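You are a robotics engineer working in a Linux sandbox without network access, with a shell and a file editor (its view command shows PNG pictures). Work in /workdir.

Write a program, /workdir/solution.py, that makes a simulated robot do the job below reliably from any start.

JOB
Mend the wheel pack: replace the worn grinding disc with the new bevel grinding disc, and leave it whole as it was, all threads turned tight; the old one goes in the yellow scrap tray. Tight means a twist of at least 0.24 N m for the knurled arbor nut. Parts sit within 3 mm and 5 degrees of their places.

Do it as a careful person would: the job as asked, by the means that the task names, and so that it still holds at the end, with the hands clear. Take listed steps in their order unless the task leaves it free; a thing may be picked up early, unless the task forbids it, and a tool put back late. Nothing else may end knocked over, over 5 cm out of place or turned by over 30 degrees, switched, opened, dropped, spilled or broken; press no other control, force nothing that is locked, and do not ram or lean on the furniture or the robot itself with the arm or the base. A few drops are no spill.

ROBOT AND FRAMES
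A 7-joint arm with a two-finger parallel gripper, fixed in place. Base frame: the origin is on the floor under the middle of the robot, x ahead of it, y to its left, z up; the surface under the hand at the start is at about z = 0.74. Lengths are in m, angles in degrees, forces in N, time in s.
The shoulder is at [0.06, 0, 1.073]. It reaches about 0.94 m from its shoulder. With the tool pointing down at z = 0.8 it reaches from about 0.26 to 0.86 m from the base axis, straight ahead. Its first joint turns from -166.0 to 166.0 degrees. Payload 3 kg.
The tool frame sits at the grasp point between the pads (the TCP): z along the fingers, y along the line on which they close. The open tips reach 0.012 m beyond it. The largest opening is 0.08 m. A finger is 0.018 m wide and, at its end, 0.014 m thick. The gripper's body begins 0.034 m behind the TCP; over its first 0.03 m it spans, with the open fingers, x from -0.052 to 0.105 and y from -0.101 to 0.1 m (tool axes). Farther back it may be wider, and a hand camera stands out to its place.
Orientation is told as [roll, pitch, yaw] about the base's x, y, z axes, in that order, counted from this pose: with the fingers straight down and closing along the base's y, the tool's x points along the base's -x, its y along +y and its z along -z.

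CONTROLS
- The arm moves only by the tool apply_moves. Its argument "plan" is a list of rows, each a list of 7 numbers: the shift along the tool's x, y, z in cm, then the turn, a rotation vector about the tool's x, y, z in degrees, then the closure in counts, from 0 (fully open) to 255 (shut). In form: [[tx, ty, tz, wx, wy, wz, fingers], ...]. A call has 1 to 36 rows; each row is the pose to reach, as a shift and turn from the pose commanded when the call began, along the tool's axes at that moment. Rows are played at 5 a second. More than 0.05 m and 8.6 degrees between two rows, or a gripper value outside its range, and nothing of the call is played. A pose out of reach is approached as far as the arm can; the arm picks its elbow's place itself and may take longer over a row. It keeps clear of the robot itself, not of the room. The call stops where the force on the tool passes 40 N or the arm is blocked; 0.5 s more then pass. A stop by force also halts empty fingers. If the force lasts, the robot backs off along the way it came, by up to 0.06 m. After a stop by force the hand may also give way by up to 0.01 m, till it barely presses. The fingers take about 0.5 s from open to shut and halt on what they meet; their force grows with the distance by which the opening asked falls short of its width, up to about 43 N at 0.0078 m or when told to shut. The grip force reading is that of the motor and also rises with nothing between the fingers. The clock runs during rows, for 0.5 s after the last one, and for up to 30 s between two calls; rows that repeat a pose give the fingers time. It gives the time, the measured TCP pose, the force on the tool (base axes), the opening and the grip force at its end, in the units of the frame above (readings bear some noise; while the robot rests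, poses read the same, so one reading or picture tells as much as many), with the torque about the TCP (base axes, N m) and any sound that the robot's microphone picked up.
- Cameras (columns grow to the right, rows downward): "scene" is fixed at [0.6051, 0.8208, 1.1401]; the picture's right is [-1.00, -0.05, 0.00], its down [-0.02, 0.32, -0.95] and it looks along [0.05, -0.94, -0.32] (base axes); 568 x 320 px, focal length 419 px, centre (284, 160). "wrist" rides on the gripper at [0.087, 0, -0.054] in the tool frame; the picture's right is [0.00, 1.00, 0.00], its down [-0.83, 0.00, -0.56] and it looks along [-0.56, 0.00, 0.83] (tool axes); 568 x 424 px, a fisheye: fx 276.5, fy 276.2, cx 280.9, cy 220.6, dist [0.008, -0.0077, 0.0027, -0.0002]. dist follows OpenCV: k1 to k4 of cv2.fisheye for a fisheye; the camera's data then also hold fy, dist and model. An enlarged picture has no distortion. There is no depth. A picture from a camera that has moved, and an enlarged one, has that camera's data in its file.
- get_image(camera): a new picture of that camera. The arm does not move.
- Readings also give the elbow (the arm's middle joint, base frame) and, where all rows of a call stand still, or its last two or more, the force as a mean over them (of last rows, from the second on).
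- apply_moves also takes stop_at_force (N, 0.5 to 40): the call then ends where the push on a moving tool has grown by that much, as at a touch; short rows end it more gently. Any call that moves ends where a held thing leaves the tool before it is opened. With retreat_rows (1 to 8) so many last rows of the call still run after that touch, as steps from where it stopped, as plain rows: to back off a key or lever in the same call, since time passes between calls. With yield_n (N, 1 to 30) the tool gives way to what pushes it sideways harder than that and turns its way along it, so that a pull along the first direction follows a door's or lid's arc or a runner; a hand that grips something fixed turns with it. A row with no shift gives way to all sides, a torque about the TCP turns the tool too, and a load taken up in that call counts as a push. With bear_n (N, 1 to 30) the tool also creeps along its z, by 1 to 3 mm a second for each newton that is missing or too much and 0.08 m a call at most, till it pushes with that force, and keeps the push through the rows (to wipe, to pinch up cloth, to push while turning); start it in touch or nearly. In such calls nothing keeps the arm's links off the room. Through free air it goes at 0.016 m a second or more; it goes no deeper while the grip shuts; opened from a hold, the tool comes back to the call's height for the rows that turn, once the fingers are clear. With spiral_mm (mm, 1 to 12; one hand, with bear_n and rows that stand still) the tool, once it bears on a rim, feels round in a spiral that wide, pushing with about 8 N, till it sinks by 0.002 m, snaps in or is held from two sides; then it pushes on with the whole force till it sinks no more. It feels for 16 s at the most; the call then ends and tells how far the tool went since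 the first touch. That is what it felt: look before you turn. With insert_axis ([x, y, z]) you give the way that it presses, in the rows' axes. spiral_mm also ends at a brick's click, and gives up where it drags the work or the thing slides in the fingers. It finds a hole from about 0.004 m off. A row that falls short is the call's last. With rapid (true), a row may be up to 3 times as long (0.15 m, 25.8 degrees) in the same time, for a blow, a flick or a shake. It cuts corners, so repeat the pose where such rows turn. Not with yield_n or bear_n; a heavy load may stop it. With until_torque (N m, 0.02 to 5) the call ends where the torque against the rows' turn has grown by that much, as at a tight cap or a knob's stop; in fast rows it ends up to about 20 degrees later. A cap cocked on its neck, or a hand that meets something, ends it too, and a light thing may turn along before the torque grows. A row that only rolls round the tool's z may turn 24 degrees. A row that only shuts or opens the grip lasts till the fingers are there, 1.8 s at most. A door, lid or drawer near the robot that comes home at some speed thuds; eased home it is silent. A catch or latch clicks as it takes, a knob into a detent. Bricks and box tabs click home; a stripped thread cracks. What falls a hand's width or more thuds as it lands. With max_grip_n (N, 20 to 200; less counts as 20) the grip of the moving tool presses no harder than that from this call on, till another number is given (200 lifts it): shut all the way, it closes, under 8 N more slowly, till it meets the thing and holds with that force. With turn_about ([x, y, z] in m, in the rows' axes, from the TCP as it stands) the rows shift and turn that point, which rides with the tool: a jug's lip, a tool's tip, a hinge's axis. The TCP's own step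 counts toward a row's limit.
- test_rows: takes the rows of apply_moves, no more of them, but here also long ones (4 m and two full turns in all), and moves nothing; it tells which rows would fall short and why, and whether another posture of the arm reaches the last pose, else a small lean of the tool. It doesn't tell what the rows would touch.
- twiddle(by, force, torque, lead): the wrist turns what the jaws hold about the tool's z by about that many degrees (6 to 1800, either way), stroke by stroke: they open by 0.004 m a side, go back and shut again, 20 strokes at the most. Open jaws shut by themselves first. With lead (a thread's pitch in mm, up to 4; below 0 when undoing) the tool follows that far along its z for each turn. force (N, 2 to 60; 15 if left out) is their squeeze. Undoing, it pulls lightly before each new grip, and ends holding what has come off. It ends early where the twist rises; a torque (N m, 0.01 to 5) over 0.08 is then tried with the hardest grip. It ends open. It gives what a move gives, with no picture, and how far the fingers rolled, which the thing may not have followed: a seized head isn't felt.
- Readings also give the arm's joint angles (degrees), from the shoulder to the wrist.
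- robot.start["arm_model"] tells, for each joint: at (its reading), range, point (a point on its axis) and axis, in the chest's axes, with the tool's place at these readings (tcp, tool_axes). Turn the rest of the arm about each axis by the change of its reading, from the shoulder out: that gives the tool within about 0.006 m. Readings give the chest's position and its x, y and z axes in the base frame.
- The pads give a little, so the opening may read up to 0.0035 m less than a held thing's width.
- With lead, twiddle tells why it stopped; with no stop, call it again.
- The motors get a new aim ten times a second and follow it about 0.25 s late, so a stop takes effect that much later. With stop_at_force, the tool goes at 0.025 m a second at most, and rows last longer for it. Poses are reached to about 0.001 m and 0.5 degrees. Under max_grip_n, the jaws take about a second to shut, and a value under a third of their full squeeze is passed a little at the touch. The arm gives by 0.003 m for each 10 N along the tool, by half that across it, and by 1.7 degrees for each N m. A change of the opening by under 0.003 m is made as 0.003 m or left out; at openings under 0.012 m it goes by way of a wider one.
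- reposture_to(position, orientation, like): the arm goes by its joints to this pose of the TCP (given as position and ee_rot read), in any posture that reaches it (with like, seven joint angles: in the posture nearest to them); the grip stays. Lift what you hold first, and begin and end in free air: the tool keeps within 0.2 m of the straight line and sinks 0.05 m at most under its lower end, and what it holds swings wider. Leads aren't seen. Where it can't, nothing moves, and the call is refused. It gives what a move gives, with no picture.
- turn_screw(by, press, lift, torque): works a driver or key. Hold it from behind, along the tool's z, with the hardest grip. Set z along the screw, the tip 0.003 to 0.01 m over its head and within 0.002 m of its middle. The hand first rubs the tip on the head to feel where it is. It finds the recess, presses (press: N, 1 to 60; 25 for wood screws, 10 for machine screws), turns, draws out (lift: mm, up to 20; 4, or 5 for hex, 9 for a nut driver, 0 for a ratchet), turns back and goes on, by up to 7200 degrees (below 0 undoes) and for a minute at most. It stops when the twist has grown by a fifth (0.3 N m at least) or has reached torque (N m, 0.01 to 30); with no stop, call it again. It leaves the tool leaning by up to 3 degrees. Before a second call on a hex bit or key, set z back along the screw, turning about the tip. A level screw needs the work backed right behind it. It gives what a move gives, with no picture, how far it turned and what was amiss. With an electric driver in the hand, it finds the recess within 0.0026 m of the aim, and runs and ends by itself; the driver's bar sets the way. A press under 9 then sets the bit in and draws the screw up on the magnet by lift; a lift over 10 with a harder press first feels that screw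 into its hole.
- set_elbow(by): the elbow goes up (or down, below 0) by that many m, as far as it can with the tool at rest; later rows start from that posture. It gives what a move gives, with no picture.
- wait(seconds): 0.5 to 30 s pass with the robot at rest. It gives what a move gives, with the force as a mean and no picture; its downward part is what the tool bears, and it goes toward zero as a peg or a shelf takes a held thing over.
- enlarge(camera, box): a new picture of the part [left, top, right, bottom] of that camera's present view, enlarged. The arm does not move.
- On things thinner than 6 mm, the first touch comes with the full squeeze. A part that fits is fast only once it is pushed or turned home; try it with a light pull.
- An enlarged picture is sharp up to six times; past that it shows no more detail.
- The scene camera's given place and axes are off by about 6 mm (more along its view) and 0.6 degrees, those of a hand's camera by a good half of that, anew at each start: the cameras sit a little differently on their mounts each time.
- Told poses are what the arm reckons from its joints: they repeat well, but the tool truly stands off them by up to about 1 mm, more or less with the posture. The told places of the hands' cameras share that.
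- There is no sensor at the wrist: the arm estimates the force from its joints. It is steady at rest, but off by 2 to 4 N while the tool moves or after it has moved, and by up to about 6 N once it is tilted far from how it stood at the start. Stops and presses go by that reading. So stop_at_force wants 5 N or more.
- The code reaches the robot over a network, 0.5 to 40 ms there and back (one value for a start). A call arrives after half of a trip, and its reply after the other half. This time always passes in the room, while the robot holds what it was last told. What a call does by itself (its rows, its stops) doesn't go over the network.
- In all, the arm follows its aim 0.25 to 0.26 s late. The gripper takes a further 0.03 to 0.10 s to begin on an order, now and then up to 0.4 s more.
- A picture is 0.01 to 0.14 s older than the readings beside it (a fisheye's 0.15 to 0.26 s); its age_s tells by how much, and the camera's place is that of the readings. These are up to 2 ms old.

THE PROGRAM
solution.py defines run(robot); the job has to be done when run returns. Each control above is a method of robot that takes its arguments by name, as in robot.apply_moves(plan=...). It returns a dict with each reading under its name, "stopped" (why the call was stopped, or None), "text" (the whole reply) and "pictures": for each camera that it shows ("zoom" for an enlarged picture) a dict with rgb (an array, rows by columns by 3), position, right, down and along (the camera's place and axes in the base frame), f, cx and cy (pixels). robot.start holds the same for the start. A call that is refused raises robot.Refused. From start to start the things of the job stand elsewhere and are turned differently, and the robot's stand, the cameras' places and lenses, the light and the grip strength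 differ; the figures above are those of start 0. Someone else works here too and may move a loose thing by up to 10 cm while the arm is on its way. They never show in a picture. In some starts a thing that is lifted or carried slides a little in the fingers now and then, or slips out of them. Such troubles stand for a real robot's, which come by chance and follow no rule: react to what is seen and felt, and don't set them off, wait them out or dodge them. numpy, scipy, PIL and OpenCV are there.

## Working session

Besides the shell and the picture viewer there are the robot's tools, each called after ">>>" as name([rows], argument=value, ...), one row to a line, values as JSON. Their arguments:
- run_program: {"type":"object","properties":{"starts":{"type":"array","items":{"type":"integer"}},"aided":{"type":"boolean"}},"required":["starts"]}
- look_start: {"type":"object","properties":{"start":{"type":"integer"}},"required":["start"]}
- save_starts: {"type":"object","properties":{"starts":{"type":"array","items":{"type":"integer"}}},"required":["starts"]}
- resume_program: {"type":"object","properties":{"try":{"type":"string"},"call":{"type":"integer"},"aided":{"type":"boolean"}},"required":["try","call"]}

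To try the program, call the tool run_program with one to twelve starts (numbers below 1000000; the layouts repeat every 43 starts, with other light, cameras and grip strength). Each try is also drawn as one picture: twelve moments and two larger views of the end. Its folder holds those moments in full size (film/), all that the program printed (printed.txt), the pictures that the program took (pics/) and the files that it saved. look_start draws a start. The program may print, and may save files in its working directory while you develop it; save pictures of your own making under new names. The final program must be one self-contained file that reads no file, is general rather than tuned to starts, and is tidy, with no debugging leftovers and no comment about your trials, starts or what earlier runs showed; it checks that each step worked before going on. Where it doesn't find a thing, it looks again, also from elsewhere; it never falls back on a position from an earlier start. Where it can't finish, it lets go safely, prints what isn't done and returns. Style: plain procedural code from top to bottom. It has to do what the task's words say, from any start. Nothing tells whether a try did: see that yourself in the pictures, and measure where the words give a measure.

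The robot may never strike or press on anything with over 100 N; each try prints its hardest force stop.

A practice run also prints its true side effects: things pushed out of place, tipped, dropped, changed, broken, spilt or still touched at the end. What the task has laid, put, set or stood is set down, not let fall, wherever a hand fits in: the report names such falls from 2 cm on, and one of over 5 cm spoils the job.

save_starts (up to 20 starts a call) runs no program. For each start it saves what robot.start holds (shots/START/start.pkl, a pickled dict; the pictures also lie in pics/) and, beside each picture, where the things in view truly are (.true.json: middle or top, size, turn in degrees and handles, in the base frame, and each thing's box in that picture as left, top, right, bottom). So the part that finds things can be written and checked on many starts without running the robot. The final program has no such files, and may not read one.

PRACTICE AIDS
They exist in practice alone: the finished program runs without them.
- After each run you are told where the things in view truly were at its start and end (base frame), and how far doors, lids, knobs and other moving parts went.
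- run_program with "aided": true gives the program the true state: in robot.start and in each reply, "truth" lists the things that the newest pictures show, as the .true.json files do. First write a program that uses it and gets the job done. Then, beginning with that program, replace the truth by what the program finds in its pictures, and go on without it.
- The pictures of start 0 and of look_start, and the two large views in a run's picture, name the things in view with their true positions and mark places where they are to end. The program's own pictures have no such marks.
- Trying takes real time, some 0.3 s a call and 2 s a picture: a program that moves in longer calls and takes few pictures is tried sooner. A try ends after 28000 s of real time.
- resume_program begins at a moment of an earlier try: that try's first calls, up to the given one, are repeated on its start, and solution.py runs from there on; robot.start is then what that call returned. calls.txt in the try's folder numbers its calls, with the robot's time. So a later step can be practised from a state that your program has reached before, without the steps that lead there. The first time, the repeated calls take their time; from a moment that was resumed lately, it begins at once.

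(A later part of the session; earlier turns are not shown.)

```bash
cd /workdir && sed -n 1230,1530p solution.py
```

```text
    return not stays


def unscrew(seated):
    """Turns the nut that lies between the fingers off its thread, and holds it.

    A seated nut is broken loose first; one that may only rest on the thread's start is first turned in a little.
    """
    stopped = turn_nut(-360, 30, 1.0) if seated else turn_nut(180, 20, 0.3)
    for _ in range(8):
        if stopped:
            break
        left = (THREAD_START - state["places"][NUT["name"]][2]) * DEGREES_PER_M + 150
        stopped = turn_nut(-min(left, 680), 30, 0.3)
        if "come off" in (stopped or "") or left < 680 and follows_pull():
            return
    raise Setback(f"the nut has not come off ({stopped or 'it stays on its thread'})")


def lift_off(part):
    """Lifts the held part clear of the stud."""
    if move(at_height(state["tcp"], max(STUD_TOP + 0.022, state["tcp"][2])), state["axes"], 0.004, force=12):
        state["held"] = None
        raise Setback(f"the {part['name']} sticks on the arbor")
    state["places"][part["name"]] = at_height(state["arbor"], TABLE)
    move(at_height(state["tcp"], CRUISE), state["axes"])


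def take_off(part):
    """Takes the topmost part off the arbor."""
    spin = MID_SPIN - 90 if part is NUT else 0
    set_opening(part["width"] + 0.014)
    foot = over_pack(spin)
    seated = abs(foot[2] - part["seat"]) < 0.003
    state["places"][part["name"]] = at_height(state["arbor"], part["seat"] if seated else foot[2])
    reach_down(state["places"][part["name"]] + part["hold"] * UP, tool_axes(azimuth(state["arbor"]) + spin))
    if part is NUT:
        unscrew(seated)
    close_on(part, state["tcp"] - part["hold"] * UP, UP)
    lift_off(part)


def hover_over(part, foot, axis):
    """Takes the hand close over a loose part. Gives the TCP and axes of the grip, and the part's foot and axis."""
    for _ in range(3):
        tcp, axes = plan_grip(part, foot, axis)
        travel(tcp - 0.06 * axes[:, 2], axes)
        seen = sight(part, foot, 0.01, [axis, -axis], least_share=0.5)
        if not seen:
            break
        before, middle = middle_of(part, foot, axis), middle_of(part, *seen[:2])
        if abs(seen.axis[2]) == 1 and middle[2] < TABLE + 0.003 + part["height"] / 2:
            middle = along_sight(seen.cam, middle, TABLE + part["height"] / 2)
        if np.linalg.norm(middle - before) < 0.006 and angle_between(axis, seen.axis) < 10:
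            return tcp + middle - before, axes, foot + middle - before, axis
        foot, axis = seen[:2]
    raise Setback(f"the {part['name']} is no longer where it was")


def pick_up(part):
    """Picks a loose part up."""
    set_opening(part["width"] + 0.013)
    foot, axis = find_loose(part)
    if on_arbor(foot) and axis[2] > 0.99 and foot[2] < STUD_TOP - 0.002:
        state["places"][part["name"]] = foot
        take_off(part)
        return
    map_board([state["wide"]], foot, 0.35)
    map_cap([state["wide"]], foot)
    tcp, axes, foot, axis = hover_over(part, foot, axis)
    tcp[2] = max(tcp[2], TABLE + 0.0005 + lowest_of_hand(axes, part["width"] + 0.013))
    reach_down(tcp, axes)
    close_on(part, foot, axis)
    if on_arbor(foot):
        lift_off(part)
    else:
        move(tcp - 0.05 * axes[:, 2], axes, 0.015)


def fetch(part):
    if state["held"] is part:
        return
    if on_arbor(state["places"][part["name"]]):
        take_off(part)
    else:
        pick_up(part)


def set_down(part, spots):
    """Sets the held part down on the best of the spots and draws the hand back."""
    measure_hold(part)
    tcp, axes = plan_release(part, spots)
    travel(tcp + 0.04 * UP, axes)
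    move_exactly(tcp + 0.025 * UP, axes)
    move(tcp - 0.004 * UP, axes, 0.002, force=6)
    if state["tcp"][2] > tcp[2] + 0.012:
        raise Setback(f"the {part['name']} met something on its way down")
    release(part)
    move(state["tcp"] - 0.06 * axes[:, 2], axes, 0.02)


def find_room(part):
    """Looks for bare pieces of the table for the held part; if it must go down upside down, with room to turn it."""
    axis = state["in hand"][1]
    for z, aside in ((CRUISE, 0), (1.02, 0), (1.02, -15), (1.02, 15)):
        look_from(state["arbor"], 0.14, z, aside=aside)
        spots = bare_spots(wide_view())
        if axis[2] > 0 and axis[0] < 0.4:
            spots = fit_for_turning(part, spots[::3])
        if spots:
            return spots[:12]
    raise Setback("no bare piece of table is in sight")


def lay_aside(part):
    """Lays a part on a bare piece of the table, and takes it anew until it lies right side up."""
    for _ in range(4):
        fetch(part)
        set_down(part, find_room(part))
        if state["lies"][part["name"]][2] > 0.9:
            seen = sight(part, at_height(state["places"][part["name"]], TABLE), 0.012, [UP, -UP]) or find_loose(part)
            state["places"][part["name"]], state["lies"][part["name"]] = seen[:2]
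            if seen[1][2] > 0.9:
                return
    raise Setback(f"the {part['name']} does not lie right side up")


def lies_in_tray(part, foot, axis):
    middle, turn = state["tray"]
    return np.all(np.abs((middle_of(part, foot, axis) - middle) @ turn) < (0.06, 0.05, 0.032))


def scrap(part):
    """Lays a part in the scrap tray."""
    try:
        fetch(part)
    except Setback as setback:
        # What has slipped into the tray may lie too close to a wall to be taken again and set down.
        back_off()
        if state["held"] or on_arbor(state["places"][part["name"]]) or not lies_in_tray(part, *find_loose(part)):
            raise
        print(f"The {part['name']} stays where it has fallen into the tray, since {setback}.")
        return
    if angle_between(state["in hand"][1], -UP) > 45:
        lay_aside(part)
        fetch(part)
    find_tray()
    middle, turn = state["tray"]
    set_down(part, [(40 * np.hypot(x, y), middle + turn @ (x, y, 0))
                    for x in np.linspace(-0.033, 0.033, 7) for y in np.linspace(-0.023, 0.023, 5)])
    seen = sight(part, at_height(state["places"][part["name"]], TRAY_FLOOR), 0.012, [UP, -UP]) or find_loose(part)
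    if not lies_in_tray(part, *seen[:2]):
        raise Setback(f"the {part['name']} does not lie in the tray")


def lower_onto_pack(part, spin, rest):
    """Brings a part over the stud and lowers it until its foot stands at the height of its rest."""
    fetch(part)
    straight = measure_hold(part)
    if straight:
        over_pack(spin)
        straight = measure_hold(part)
    if not straight:
        lay_aside(part)
        raise Setback(f"the {part['name']} sat askew in the fingers")
    offset = state["in hand"][0]
    axes = tool_axes(azimuth(state["arbor"]) + spin)
    move_exactly(at_height(state["arbor"], STUD_TOP + 0.006) - axes @ offset, axes)
    move(at_height(state["arbor"], rest - 0.003) - axes @ offset, axes, 0.003, force=8)
    for _ in range(4):
        if state["tcp"][2] - offset[2] < rest + 0.003:
            return
        note(state["robot"].apply_moves(plan=[[0, 0, 0, 0, 0, 0, SHUT]] * 5, bear_n=8, spiral_mm=2))
        check_hold()
    raise Setback(f"the {part['name']} did not go down on the arbor")


def mount(part):
    """Slides a part on to the arbor and checks that it is seated."""
    lower_onto_pack(part, 0, part["seat"])
    release(part)
    if abs(over_pack()[2] - part["seat"]) > 0.0025:
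        raise Setback(f"the {part['name']} is not seated")


def screw_on():
    """Starts the nut on the stud, turns it down on to the flange and checks that it is there."""
    lower_onto_pack(NUT, MID_SPIN + 135, THREAD_START)
    note(state["robot"].apply_moves(plan=[[0, 0, 0, 0, 0, 7.5 * row, SHUT] for row in range(1, 9)], bear_n=6))
    offset = state["in hand"][0]
    if state["tcp"][2] - offset[2] < THREAD_START - 0.007:
        state["in hand"] = (offset - NUT["height"] * UP, UP)
        state["tumbled"].add(NUT["name"])
        raise Setback("the nut slides past its thread, so it is upside down")
    state["held"] = None
    height = THREAD_START
    for _ in range(3):
        state["places"][NUT["name"]] = at_height(state["arbor"], height)
        # It stops a little short of the flange, since a stroke against the seat could drag the arbor round.
        degrees = (height - NUT["seat"]) * DEGREES_PER_M - 75
        calls = int(degrees / 540) + 1
        for _ in range(calls):
            if turn_nut(degrees / calls, 20, 0.2):
                break
        set_opening(NUT["width"] + 0.014)
        height = over_pack(MID_SPIN + 90)[2]
        if abs(height - NUT["seat"]) < 0.0018:
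            return
        if not NUT["seat"] < height < THREAD_START - 0.002:
            break
        reach_down(at_height(state["arbor"], height + NUT["hold"]), state["axes"])
    raise Setback("the nut has not gone down on to the flange")


def roll(degrees):
    """Turns the tool on the spot, and gives the twist that it feels then."""
    note(state["robot"].apply_moves(plan=[[0, 0, 0, 0, 0, degrees, state["grip"]]]))
    return state["twist"]


def tighten():
    """Turns the nut on in small steps until the twist is well past what counts as tight."""
    set_opening(NUT["width"] + 0.014)
    over_pack(110)
    reach_down(at_height(state["arbor"], NUT["seat"] + NUT["hold"]), tool_axes(azimuth(state["arbor"]) + 110))
    idle = np.median([roll(2) for _ in range(5)])
    close_on(NUT, at_height(state["arbor"], NUT["seat"]), UP)
    state["held"] = None
    twists = [0.0]
    for _ in range(80):
        twists.append(roll(2) - idle)
        # Once it is tight, a twist that has stopped growing means that the whole arbor turns along.
        stalled = np.sum(np.array(twists) > 1.3 * TIGHT) > 7
        steady = min(twists[-2:]) > 1.7 * TIGHT and np.mean(twists[-4:]) > 1.4 * TIGHT
        if steady or stalled and twists[-1] > 1.5 * TIGHT:
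            break
    # The drop of the reading on letting go is a second measure of the twist; the lower one counts.
    loaded = state["twist"]
    set_opening(NUT["width"] + 0.014)
    twist = min(twists[-1], loaded - state["twist"])
    move(at_height(state["tcp"], CRUISE), state["axes"], 0.02)
    if twist < 1.25 * TIGHT:
        raise Setback("the nut is not tight yet")
    print(f"The nut is tight: {twist:.2f} N m.")


def check_result():
    """Looks at the pack and the tray once more, and leaves the hand high above the table."""
    if abs(over_pack()[2] - NUT["seat"]) > 0.0025:
        raise Setback("the pack does not have its old height")
    find_tray()
    if not lies_in_tray(WORN, *find_loose(WORN)):
        scrap(WORN)
    look_from(state["arbor"], 0.2, 1.08)


# ---------------------------------------------------------------- the job

def see_through(step, *parts):
    """Does a step, anew after each setback. Tells whether it has worked."""
    setbacks = []
    for _ in range(12):
        state["repeats"] = len(setbacks) - len(set(setbacks))
        try:
            if setbacks:
                back_off()
            step(*parts)
            return True
        except (Setback, state["robot"].Refused, ValueError, cv2.error) as setback:
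            print(f"Setback: {setback}.")
            setbacks.append(str(setback))
    return False


def run(robot):
    state.clear()
    state.update({"robot": robot, "held": None, "grip": 0, "aim": np.zeros(3), "things": {}, "lies": {},
                  "tumbled": set(), "camera places": []})
    note(robot.start)
    steps = [("find the things of the job", survey),
             ("take the nut off", lay_aside, NUT),
             ("take the flange off", lay_aside, FLANGE),
             ("put the worn disc in the scrap tray", scrap, WORN),
             ("fit the new disc", mount, NEW),
             ("put the flange back", mount, FLANGE),
             ("screw the nut on", screw_on),
             ("tighten the nut", tighten),
             ("check the result", check_result)]
    for number, (_, step, *parts) in enumerate(steps):
        if not see_through(step, *parts):
            if state["held"]:
                see_through(lay_aside, state["held"])
            see_through(back_off)
            print("Not done: " + "; ".join(text for text, *_ in steps[number:]) + ".")
            return
    print("The wheel pack is mended.")
```

>>> run_program(starts=[159,160,161,162,163,164,165,166,167,168,169,170])

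```text
start 159: the program ran to its end; ended at 633 s after 306 calls; force stops 0; side effects: none; picture: runs/062_start159/film.png
truly, at the start (base frame, m): grinding arbor middle [0.519, 0.47, 0.822], turned -3.0 degrees; blue spacer middle [0.519, 0.47, 0.792], turned -3.0 degrees; flat grinding disc middle [0.519, 0.47, 0.804], turned -3.0 degrees; red spacer middle [0.519, 0.47, 0.817], turned -3.0 degrees; conical grinding disc middle [0.519, 0.47, 0.834], turned -3.0 degrees; purple spacer middle [0.519, 0.47, 0.853], turned -3.0 degrees; bevel grinding disc middle [0.751, 0.506, 0.753], turned 79.0 degrees; clamp flange middle [0.519, 0.47, 0.882], turned -3.0 degrees; knurled arbor nut middle [0.519, 0.47, 0.896], turned -3.0 degrees; worn grinding disc middle [0.519, 0.47, 0.869], turned -3.0 degrees; yellow scrap tray top [0.353, 0.627, 0.744], turned -50.0 degrees
truly, at the end (base frame, m): grinding arbor middle [0.518, 0.47, 0.822], turned -4.0 degrees; blue spacer middle [0.518, 0.47, 0.792], turned -6.0 degrees; flat grinding disc middle [0.518, 0.47, 0.804], turned -9.0 degrees; red spacer middle [0.518, 0.47, 0.817], turned -10.0 degrees; conical grinding disc middle [0.518, 0.47, 0.834], turned -11.0 degrees; purple spacer middle [0.519, 0.47, 0.853], turned -12.0 degrees; bevel grinding disc middle [0.518, 0.47, 0.869], turned 149.0 degrees; clamp flange middle [0.518, 0.47, 0.882], turned -24.0 degrees; knurled arbor nut middle [0.518, 0.47, 0.896], turned 118.0 degrees; worn grinding disc middle [0.354, 0.626, 0.751], turned 22.0 degrees; yellow scrap tray top [0.353, 0.627, 0.744], turned -50.0 degrees; scrap tray middle [0.353, 0.627, 0.754], turned -50.0 degrees
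Setback: the new disc sat askew in the fingers.
The nut is tight: 0.52 N m.
The wheel pack is mended.

start 160: the program ran to its end; ended at 586 s after 267 calls; force stops 0; side effects: none; picture: runs/062_start160/film.png
truly, at the start (base frame, m): grinding arbor middle [0.539, 0.463, 0.822], turned -63.0 degrees; flat grinding disc middle [0.539, 0.463, 0.804], turned -63.0 degrees; red spacer middle [0.539, 0.463, 0.817], turned -63.0 degrees; conical grinding disc middle [0.539, 0.463, 0.834], turned -63.0 degrees; purple spacer middle [0.539, 0.463, 0.853], turned -63.0 degrees; bevel grinding disc middle [0.604, 0.155, 0.755], turned 125.0 degrees; clamp flange middle [0.539, 0.463, 0.882], turned -63.0 degrees; knurled arbor nut middle [0.539, 0.463, 0.896], turned -63.0 degrees; worn grinding disc middle [0.539, 0.463, 0.869], turned -63.0 degrees; yellow scrap tray top [0.402, 0.628, 0.744], turned -20.0 degrees
truly, at the end (base frame, m): grinding arbor middle [0.539, 0.463, 0.822], turned -63.0 degrees; flat grinding disc middle [0.539, 0.463, 0.804], turned -69.0 degrees; red spacer middle [0.539, 0.463, 0.817], turned -71.0 degrees; conical grinding disc middle [0.539, 0.463, 0.834], turned -72.0 degrees; purple spacer middle [0.539, 0.463, 0.853], turned -74.0 degrees; bevel grinding disc middle [0.539, 0.463, 0.869], turned 158.0 degrees; clamp flange middle [0.539, 0.463, 0.882], turned -77.0 degrees; knurled arbor nut middle [0.539, 0.463, 0.896], turned 45.0 degrees; worn grinding disc middle [0.403, 0.629, 0.751], turned -67.0 degrees; yellow scrap tray top [0.402, 0.628, 0.744], turned -20.0 degrees; peg board middle [0.658, 0.222, 0.752], turned -7.0 degrees
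The nut is tight: 0.46 N m.
The wheel pack is mended.

start 161: the program ran to its end; ended at 593 s after 277 calls; force stops 0; side effects: none; picture: runs/062_start161/film.png
truly, at the start (base frame, m): grinding arbor middle [0.664, 0.377, 0.822], turned -45.0 degrees; flat grinding disc middle [0.664, 0.377, 0.804], turned -45.0 degrees; red spacer middle [0.664, 0.377, 0.817], turned -45.0 degrees; conical grinding disc middle [0.664, 0.377, 0.834], turned -45.0 degrees; purple spacer middle [0.664, 0.377, 0.853], turned -45.0 degrees; bevel grinding disc middle [0.725, 0.266, 0.747], turned 166.0 degrees; clamp flange middle [0.664, 0.377, 0.882], turned -45.0 degrees; knurled arbor nut middle [0.664, 0.377, 0.896], turned -45.0 degrees; worn grinding disc middle [0.664, 0.377, 0.869], turned -45.0 degrees; yellow scrap tray top [0.497, 0.455, 0.744], turned -37.0 degrees
truly, at the end (base frame, m): grinding arbor middle [0.664, 0.377, 0.822], turned -45.0 degrees; flat grinding disc middle [0.664, 0.377, 0.804], turned -49.0 degrees; red spacer middle [0.664, 0.377, 0.817], turned -50.0 degrees; conical grinding disc middle [0.664, 0.377, 0.834], turned -52.0 degrees; purple spacer middle [0.664, 0.377, 0.853], turned -53.0 degrees; bevel grinding disc middle [0.664, 0.377, 0.869], turned 106.0 degrees; clamp flange middle [0.664, 0.377, 0.882], turned -54.0 degrees; knurled arbor nut middle [0.664, 0.377, 0.896], turned 72.0 degrees; worn grinding disc middle [0.496, 0.454, 0.751], turned -53.0 degrees; yellow scrap tray top [0.497, 0.455, 0.744], turned -37.0 degrees; scrap tray middle [0.497, 0.455, 0.754], turned -37.0 degrees; blue sealing cap middle [0.793, 0.334, 0.758], turned -55.0 degrees
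Setback: the nut is not tight yet.
The nut is tight: 0.50 N m.
The wheel pack is mended.

start 162: the program ran to its end; ended at 579 s after 260 calls; force stops 0; side effects: none; picture: runs/062_start162/film.png
truly, at the start (base frame, m): grinding arbor middle [0.517, 0.577, 0.822], turned -49.0 degrees; flat grinding disc middle [0.517, 0.577, 0.804], turned -49.0 degrees; red spacer middle [0.517, 0.577, 0.817], turned -49.0 degrees; conical grinding disc middle [0.517, 0.577, 0.834], turned -49.0 degrees; purple spacer middle [0.517, 0.577, 0.853], turned -49.0 degrees; bevel grinding disc middle [0.609, 0.368, 0.747], turned 60.0 degrees; clamp flange middle [0.517, 0.577, 0.882], turned -49.0 degrees; knurled arbor nut middle [0.517, 0.577, 0.896], turned -49.0 degrees; worn grinding disc middle [0.517, 0.577, 0.869], turned -49.0 degrees; yellow scrap tray top [0.308, 0.746, 0.744], turned -36.0 degrees
truly, at the end (base frame, m): grinding arbor middle [0.517, 0.577, 0.822], turned -49.0 degrees; flat grinding disc middle [0.517, 0.577, 0.804], turned -53.0 degrees; red spacer middle [0.517, 0.577, 0.817], turned -54.0 degrees; conical grinding disc middle [0.517, 0.577, 0.834], turned -55.0 degrees; purple spacer middle [0.517, 0.577, 0.853], turned -56.0 degrees; bevel grinding disc middle [0.517, 0.577, 0.869], turned 70.0 degrees; clamp flange middle [0.517, 0.577, 0.882], turned -59.0 degrees; knurled arbor nut middle [0.517, 0.577, 0.896], turned 71.0 degrees; worn grinding disc middle [0.31, 0.745, 0.751], turned -12.0 degrees; yellow scrap tray top [0.308, 0.746, 0.744], turned -36.0 degrees
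The nut is tight: 0.46 N m.
The wheel pack is mended.

start 163: the program ran to its end; ended at 604 s after 286 calls; force stops 0; side effects: none; picture: runs/062_start163/film.png
truly, at the start (base frame, m): grinding arbor middle [0.557, 0.531, 0.822], turned -60.0 degrees; blue spacer middle [0.557, 0.531, 0.792], turned -60.0 degrees; flat grinding disc middle [0.557, 0.531, 0.804], turned -60.0 degrees; red spacer middle [0.557, 0.531, 0.817], turned -60.0 degrees; conical grinding disc middle [0.557, 0.531, 0.834], turned -60.0 degrees; purple spacer middle [0.557, 0.531, 0.853], turned -60.0 degrees; bevel grinding disc middle [0.642, 0.335, 0.755], turned 146.0 degrees; clamp flange middle [0.557, 0.531, 0.882], turned -60.0 degrees; knurled arbor nut middle [0.557, 0.531, 0.896], turned -60.0 degrees; worn grinding disc middle [0.557, 0.531, 0.869], turned -60.0 degrees; yellow scrap tray top [0.449, 0.741, 0.744], turned -12.0 degrees
truly, at the end (base frame, m): grinding arbor middle [0.557, 0.531, 0.822], turned -60.0 degrees; blue spacer middle [0.557, 0.531, 0.792], turned -63.0 degrees; flat grinding disc middle [0.557, 0.531, 0.804], turned -66.0 degrees; red spacer middle [0.557, 0.531, 0.817], turned -68.0 degrees; conical grinding disc middle [0.557, 0.531, 0.834], turned -69.0 degrees; purple spacer middle [0.557, 0.53, 0.853], turned -71.0 degrees; bevel grinding disc middle [0.557, 0.531, 0.869], turned 139.0 degrees; clamp flange middle [0.557, 0.53, 0.882], turned -67.0 degrees; knurled arbor nut middle [0.557, 0.531, 0.896], turned 48.0 degrees; worn grinding disc middle [0.446, 0.729, 0.751], turned -45.0 degrees; yellow scrap tray top [0.449, 0.741, 0.744], turned -12.0 degrees; peg board middle [0.666, 0.3, 0.752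], turned -46.0 degrees
Setback: the clamp flange is no longer where it was.
The nut is tight: 0.48 N m.
The wheel pack is mended.

start 164: the program ran to its end; ended at 587 s after 273 calls; force stops 0; side effects: none; picture: runs/062_start164/film.png
truly, at the start (base frame, m): grinding arbor middle [0.535, 0.529, 0.822], turned -45.0 degrees; flat grinding disc middle [0.535, 0.529, 0.804], turned -45.0 degrees; red spacer middle [0.535, 0.529, 0.817], turned -45.0 degrees; conical grinding disc middle [0.535, 0.529, 0.834], turned -45.0 degrees; purple spacer middle [0.535, 0.529, 0.853], turned -45.0 degrees; bevel grinding disc middle [0.394, 0.565, 0.747], turned -4.0 degrees; clamp flange middle [0.535, 0.529, 0.882], turned -45.0 degrees; knurled arbor nut middle [0.535, 0.529, 0.896], turned -45.0 degrees; worn grinding disc middle [0.535, 0.529, 0.869], turned -45.0 degrees; yellow scrap tray top [0.258, 0.684, 0.744], turned -13.0 degrees
truly, at the end (base frame, m): grinding arbor middle [0.535, 0.529, 0.822], turned -45.0 degrees; flat grinding disc middle [0.535, 0.529, 0.804], turned -51.0 degrees; red spacer middle [0.535, 0.529, 0.817], turned -52.0 degrees; conical grinding disc middle [0.535, 0.529, 0.834], turned -54.0 degrees; bevel grinding disc middle [0.535, 0.529, 0.869], turned 1.0 degrees; clamp flange middle [0.535, 0.529, 0.882], turned -59.0 degrees; knurled arbor nut middle [0.535, 0.529, 0.896], turned 71.0 degrees; worn grinding disc middle [0.26, 0.685, 0.751], turned -51.0 degrees; yellow scrap tray top [0.258, 0.684, 0.744], turned -13.0 degrees; peg board middle [0.673, 0.371, 0.752], turned -45.0 degrees; blue sealing cap middle [0.617, 0.581, 0.758], turned -55.0 degrees
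The nut is tight: 0.51 N m.
The wheel pack is mended.

start 165: the program ran to its end; ended at 592 s after 267 calls; force stops 0; side effects: none; picture: runs/062_start165/film.png
truly, at the start (base frame, m): grinding arbor middle [0.537, 0.638, 0.822], turned -76.0 degrees; flat grinding disc middle [0.537, 0.638, 0.804], turned -76.0 degrees; red spacer middle [0.537, 0.638, 0.817], turned -76.0 degrees; conical grinding disc middle [0.537, 0.638, 0.834], turned -76.0 degrees; purple spacer middle [0.537, 0.638, 0.853], turned -76.0 degrees; bevel grinding disc middle [0.765, 0.378, 0.754], turned 137.0 degrees; clamp flange middle [0.537, 0.638, 0.882], turned -76.0 degrees; knurled arbor nut middle [0.537, 0.638, 0.896], turned -76.0 degrees; worn grinding disc middle [0.537, 0.638, 0.869], turned -76.0 degrees; yellow scrap tray top [0.338, 0.741, 0.744], turned -21.0 degrees
truly, at the end (base frame, m): grinding arbor middle [0.537, 0.638, 0.822], turned -77.0 degrees; flat grinding disc middle [0.537, 0.638, 0.804], turned -82.0 degrees; red spacer middle [0.537, 0.638, 0.817], turned -83.0 degrees; conical grinding disc middle [0.537, 0.638, 0.834], turned -85.0 degrees; bevel grinding disc middle [0.537, 0.638, 0.869], turned 129.0 degrees; clamp flange middle [0.537, 0.638, 0.882], turned -90.0 degrees; knurled arbor nut middle [0.537, 0.638, 0.896], turned 38.0 degrees; worn grinding disc middle [0.334, 0.73, 0.751], turned -29.0 degrees; yellow scrap tray top [0.338, 0.741, 0.744], turned -21.0 degrees; scrap tray middle [0.338, 0.741, 0.754], turned -21.0 degrees
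The nut is tight: 0.42 N m.
The wheel pack is mended.

start 166: the program ran to its end; ended at 590 s after 272 calls; force stops 0; side effects: none; picture: runs/062_start166/film.png
truly, at the start (base frame, m): grinding arbor middle [0.524, 0.519, 0.822], turned -33.0 degrees; flat grinding disc middle [0.524, 0.519, 0.804], turned -33.0 degrees; red spacer middle [0.524, 0.519, 0.817], turned -33.0 degrees; conical grinding disc middle [0.524, 0.519, 0.834], turned -33.0 degrees; purple spacer middle [0.524, 0.519, 0.853], turned -33.0 degrees; bevel grinding disc middle [0.622, 0.383, 0.753], turned -121.0 degrees; clamp flange middle [0.524, 0.519, 0.882], turned -33.0 degrees; knurled arbor nut middle [0.524, 0.519, 0.896], turned -33.0 degrees; worn grinding disc middle [0.524, 0.519, 0.869], turned -33.0 degrees; yellow scrap tray top [0.38, 0.669, 0.744], turned -27.0 degrees; scrap tray middle [0.38, 0.669, 0.754], turned -27.0 degrees
truly, at the end (base frame, m): grinding arbor middle [0.524, 0.519, 0.822], turned -33.0 degrees; flat grinding disc middle [0.524, 0.519, 0.804], turned -39.0 degrees; red spacer middle [0.524, 0.519, 0.817], turned -41.0 degrees; conical grinding disc middle [0.524, 0.519, 0.834], turned -43.0 degrees; purple spacer middle [0.524, 0.519, 0.853], turned -44.0 degrees; bevel grinding disc middle [0.524, 0.519, 0.869], turned 180.0 degrees; clamp flange middle [0.524, 0.519, 0.882], turned -48.0 degrees; knurled arbor nut middle [0.524, 0.519, 0.896], turned 70.0 degrees; worn grinding disc middle [0.38, 0.668, 0.751], turned -49.0 degrees; yellow scrap tray top [0.38, 0.669, 0.744], turned -27.0 degrees; peg board middle [0.658, 0.263, 0.752], turned -63.0 degrees; scrap tray middle [0.38, 0.669, 0.754],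 turned -27.0 degrees
The nut is tight: 0.54 N m.
The wheel pack is mended.

start 167: the program ran to its end; ended at 588 s after 289 calls; force stops 0; side effects: none; picture: runs/062_start167/film.png
truly, at the start (base frame, m): grinding arbor middle [0.429, 0.51, 0.822], turned -4.0 degrees; flat grinding disc middle [0.429, 0.51, 0.804], turned -4.0 degrees; red spacer middle [0.429, 0.51, 0.817], turned -4.0 degrees; conical grinding disc middle [0.429, 0.51, 0.834], turned -4.0 degrees; bevel grinding disc middle [0.53, 0.389, 0.755], turned -91.0 degrees; clamp flange middle [0.429, 0.51, 0.882], turned -4.0 degrees; knurled arbor nut middle [0.429, 0.51, 0.896], turned -4.0 degrees; worn grinding disc middle [0.429, 0.51, 0.869], turned -4.0 degrees; yellow scrap tray top [0.329, 0.746, 0.744], turned -26.0 degrees
truly, at the end (base frame, m): grinding arbor middle [0.429, 0.51, 0.822], turned -4.0 degrees; flat grinding disc middle [0.43, 0.51, 0.804], turned -10.0 degrees; red spacer middle [0.43, 0.51, 0.817], turned -12.0 degrees; conical grinding disc middle [0.43, 0.51, 0.834], turned -14.0 degrees; bevel grinding disc middle [0.43, 0.51, 0.869], turned -74.0 degrees; clamp flange middle [0.43, 0.51, 0.882], turned -18.0 degrees; knurled arbor nut middle [0.429, 0.51, 0.896], turned -71.0 degrees; worn grinding disc middle [0.326, 0.735, 0.751], turned -20.0 degrees; yellow scrap tray top [0.33, 0.746, 0.744], turned -26.0 degrees
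Setback: the new disc is no longer where it was.
The nut is tight: 0.40 N m.
The wheel pack is mended.

start 168: the program ran to its end; ended at 617 s after 269 calls; force stops 0; side effects: none; picture: runs/062_start168/film.png
truly, at the start (base frame, m): grinding arbor middle [0.543, 0.498, 0.822], turned -44.0 degrees; blue spacer middle [0.543, 0.498, 0.792], turned -44.0 degrees; flat grinding disc middle [0.543, 0.498, 0.804], turned -44.0 degrees; red spacer middle [0.543, 0.498, 0.817], turned -44.0 degrees; conical grinding disc middle [0.543, 0.498, 0.834], turned -44.0 degrees; purple spacer middle [0.543, 0.498, 0.853], turned -44.0 degrees; bevel grinding disc middle [0.657, 0.354, 0.755], turned 63.0 degrees; clamp flange middle [0.543, 0.498, 0.882], turned -44.0 degrees; knurled arbor nut middle [0.543, 0.498, 0.896], turned -44.0 degrees; worn grinding disc middle [0.543, 0.498, 0.869], turned -44.0 degrees; yellow scrap tray top [0.383, 0.656, 0.744], turned -40.0 degrees
truly, at the end (base frame, m): grinding arbor middle [0.543, 0.498, 0.822], turned -44.0 degrees; blue spacer middle [0.543, 0.498, 0.792], turned -47.0 degrees; flat grinding disc middle [0.543, 0.498, 0.804], turned -48.0 degrees; red spacer middle [0.543, 0.498, 0.817], turned -50.0 degrees; conical grinding disc middle [0.543, 0.498, 0.834], turned -51.0 degrees; purple spacer middle [0.543, 0.498, 0.853], turned -52.0 degrees; bevel grinding disc middle [0.544, 0.498, 0.869], turned 98.0 degrees; clamp flange middle [0.543, 0.498, 0.882], turned -55.0 degrees; knurled arbor nut middle [0.543, 0.498, 0.896], turned -55.0 degrees; worn grinding disc middle [0.384, 0.655, 0.751], turned -9.0 degrees; yellow scrap tray top [0.383, 0.656, 0.744], turned -40.0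 degrees; peg board middle [0.67, 0.323, 0.752], turned -29.0 degrees; blue sealing cap middle [0.652, 0.546, 0.758], turned -55.0 degrees; scrap tray middle [0.383, 0.656, 0.754], turned -40.0 degrees
The nut is tight: 0.65 N m.
The wheel pack is mended.

start 169: the program ran to its end; ended at 595 s after 277 calls; force stops 0; side effects: none; picture: runs/062_start169/film.png
truly, at the start (base frame, m): grinding arbor middle [0.535, 0.557, 0.822], turned -78.0 degrees; flat grinding disc middle [0.535, 0.557, 0.804], turned -78.0 degrees; red spacer middle [0.535, 0.557, 0.817], turned -78.0 degrees; conical grinding disc middle [0.535, 0.557, 0.834], turned -78.0 degrees; bevel grinding disc middle [0.654, 0.42, 0.751], turned -98.0 degrees; clamp flange middle [0.535, 0.557, 0.882], turned -78.0 degrees; knurled arbor nut middle [0.535, 0.557, 0.896], turned -78.0 degrees; worn grinding disc middle [0.535, 0.557, 0.869], turned -78.0 degrees; yellow scrap tray top [0.47, 0.749, 0.744], turned -37.0 degrees
truly, at the end (base frame, m): grinding arbor middle [0.535, 0.557, 0.822], turned -78.0 degrees; flat grinding disc middle [0.535, 0.557, 0.804], turned -85.0 degrees; red spacer middle [0.535, 0.557, 0.817], turned -88.0 degrees; conical grinding disc middle [0.535, 0.557, 0.834], turned -90.0 degrees; bevel grinding disc middle [0.535, 0.557, 0.869], turned -80.0 degrees; clamp flange middle [0.535, 0.557, 0.882], turned -97.0 degrees; knurled arbor nut middle [0.535, 0.557, 0.896], turned 28.0 degrees; worn grinding disc middle [0.462, 0.737, 0.751], turned -67.0 degrees; yellow scrap tray top [0.47, 0.749, 0.744], turned -37.0 degrees
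The nut is tight: 0.52 N m.
The wheel pack is mended.

start 170: the program ran to its end; ended at 590 s after 255 calls; force stops 0; side effects: none; picture: runs/062_start170/film.png
truly, at the start (base frame, m): grinding arbor middle [0.59, 0.566, 0.822], turned -27.0 degrees; flat grinding disc middle [0.59, 0.566, 0.804], turned -27.0 degrees; red spacer middle [0.59, 0.566, 0.817], turned -27.0 degrees; conical grinding disc middle [0.59, 0.566, 0.834], turned -27.0 degrees; purple spacer middle [0.59, 0.566, 0.853], turned -27.0 degrees; bevel grinding disc middle [0.754, 0.288, 0.752], turned 68.0 degrees; clamp flange middle [0.59, 0.566, 0.882], turned -27.0 degrees; knurled arbor nut middle [0.59, 0.566, 0.896], turned -27.0 degrees; worn grinding disc middle [0.59, 0.566, 0.869], turned -27.0 degrees; yellow scrap tray top [0.455, 0.797, 0.744], turned -24.0 degrees
truly, at the end (base frame, m): grinding arbor middle [0.59, 0.566, 0.822], turned -27.0 degrees; flat grinding disc middle [0.59, 0.566, 0.804], turned -29.0 degrees; red spacer middle [0.59, 0.566, 0.817], turned -30.0 degrees; conical grinding disc middle [0.59, 0.566, 0.834], turned -31.0 degrees; bevel grinding disc middle [0.59, 0.566, 0.869], turned 87.0 degrees; clamp flange middle [0.589, 0.566, 0.882], turned -30.0 degrees; knurled arbor nut middle [0.59, 0.566, 0.896], turned 109.0 degrees; worn grinding disc middle [0.443, 0.777, 0.751], turned -11.0 degrees; yellow scrap tray top [0.455, 0.797, 0.744], turned -24.0 degrees
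The nut is tight: 0.33 N m.
The wheel pack is mended.
```

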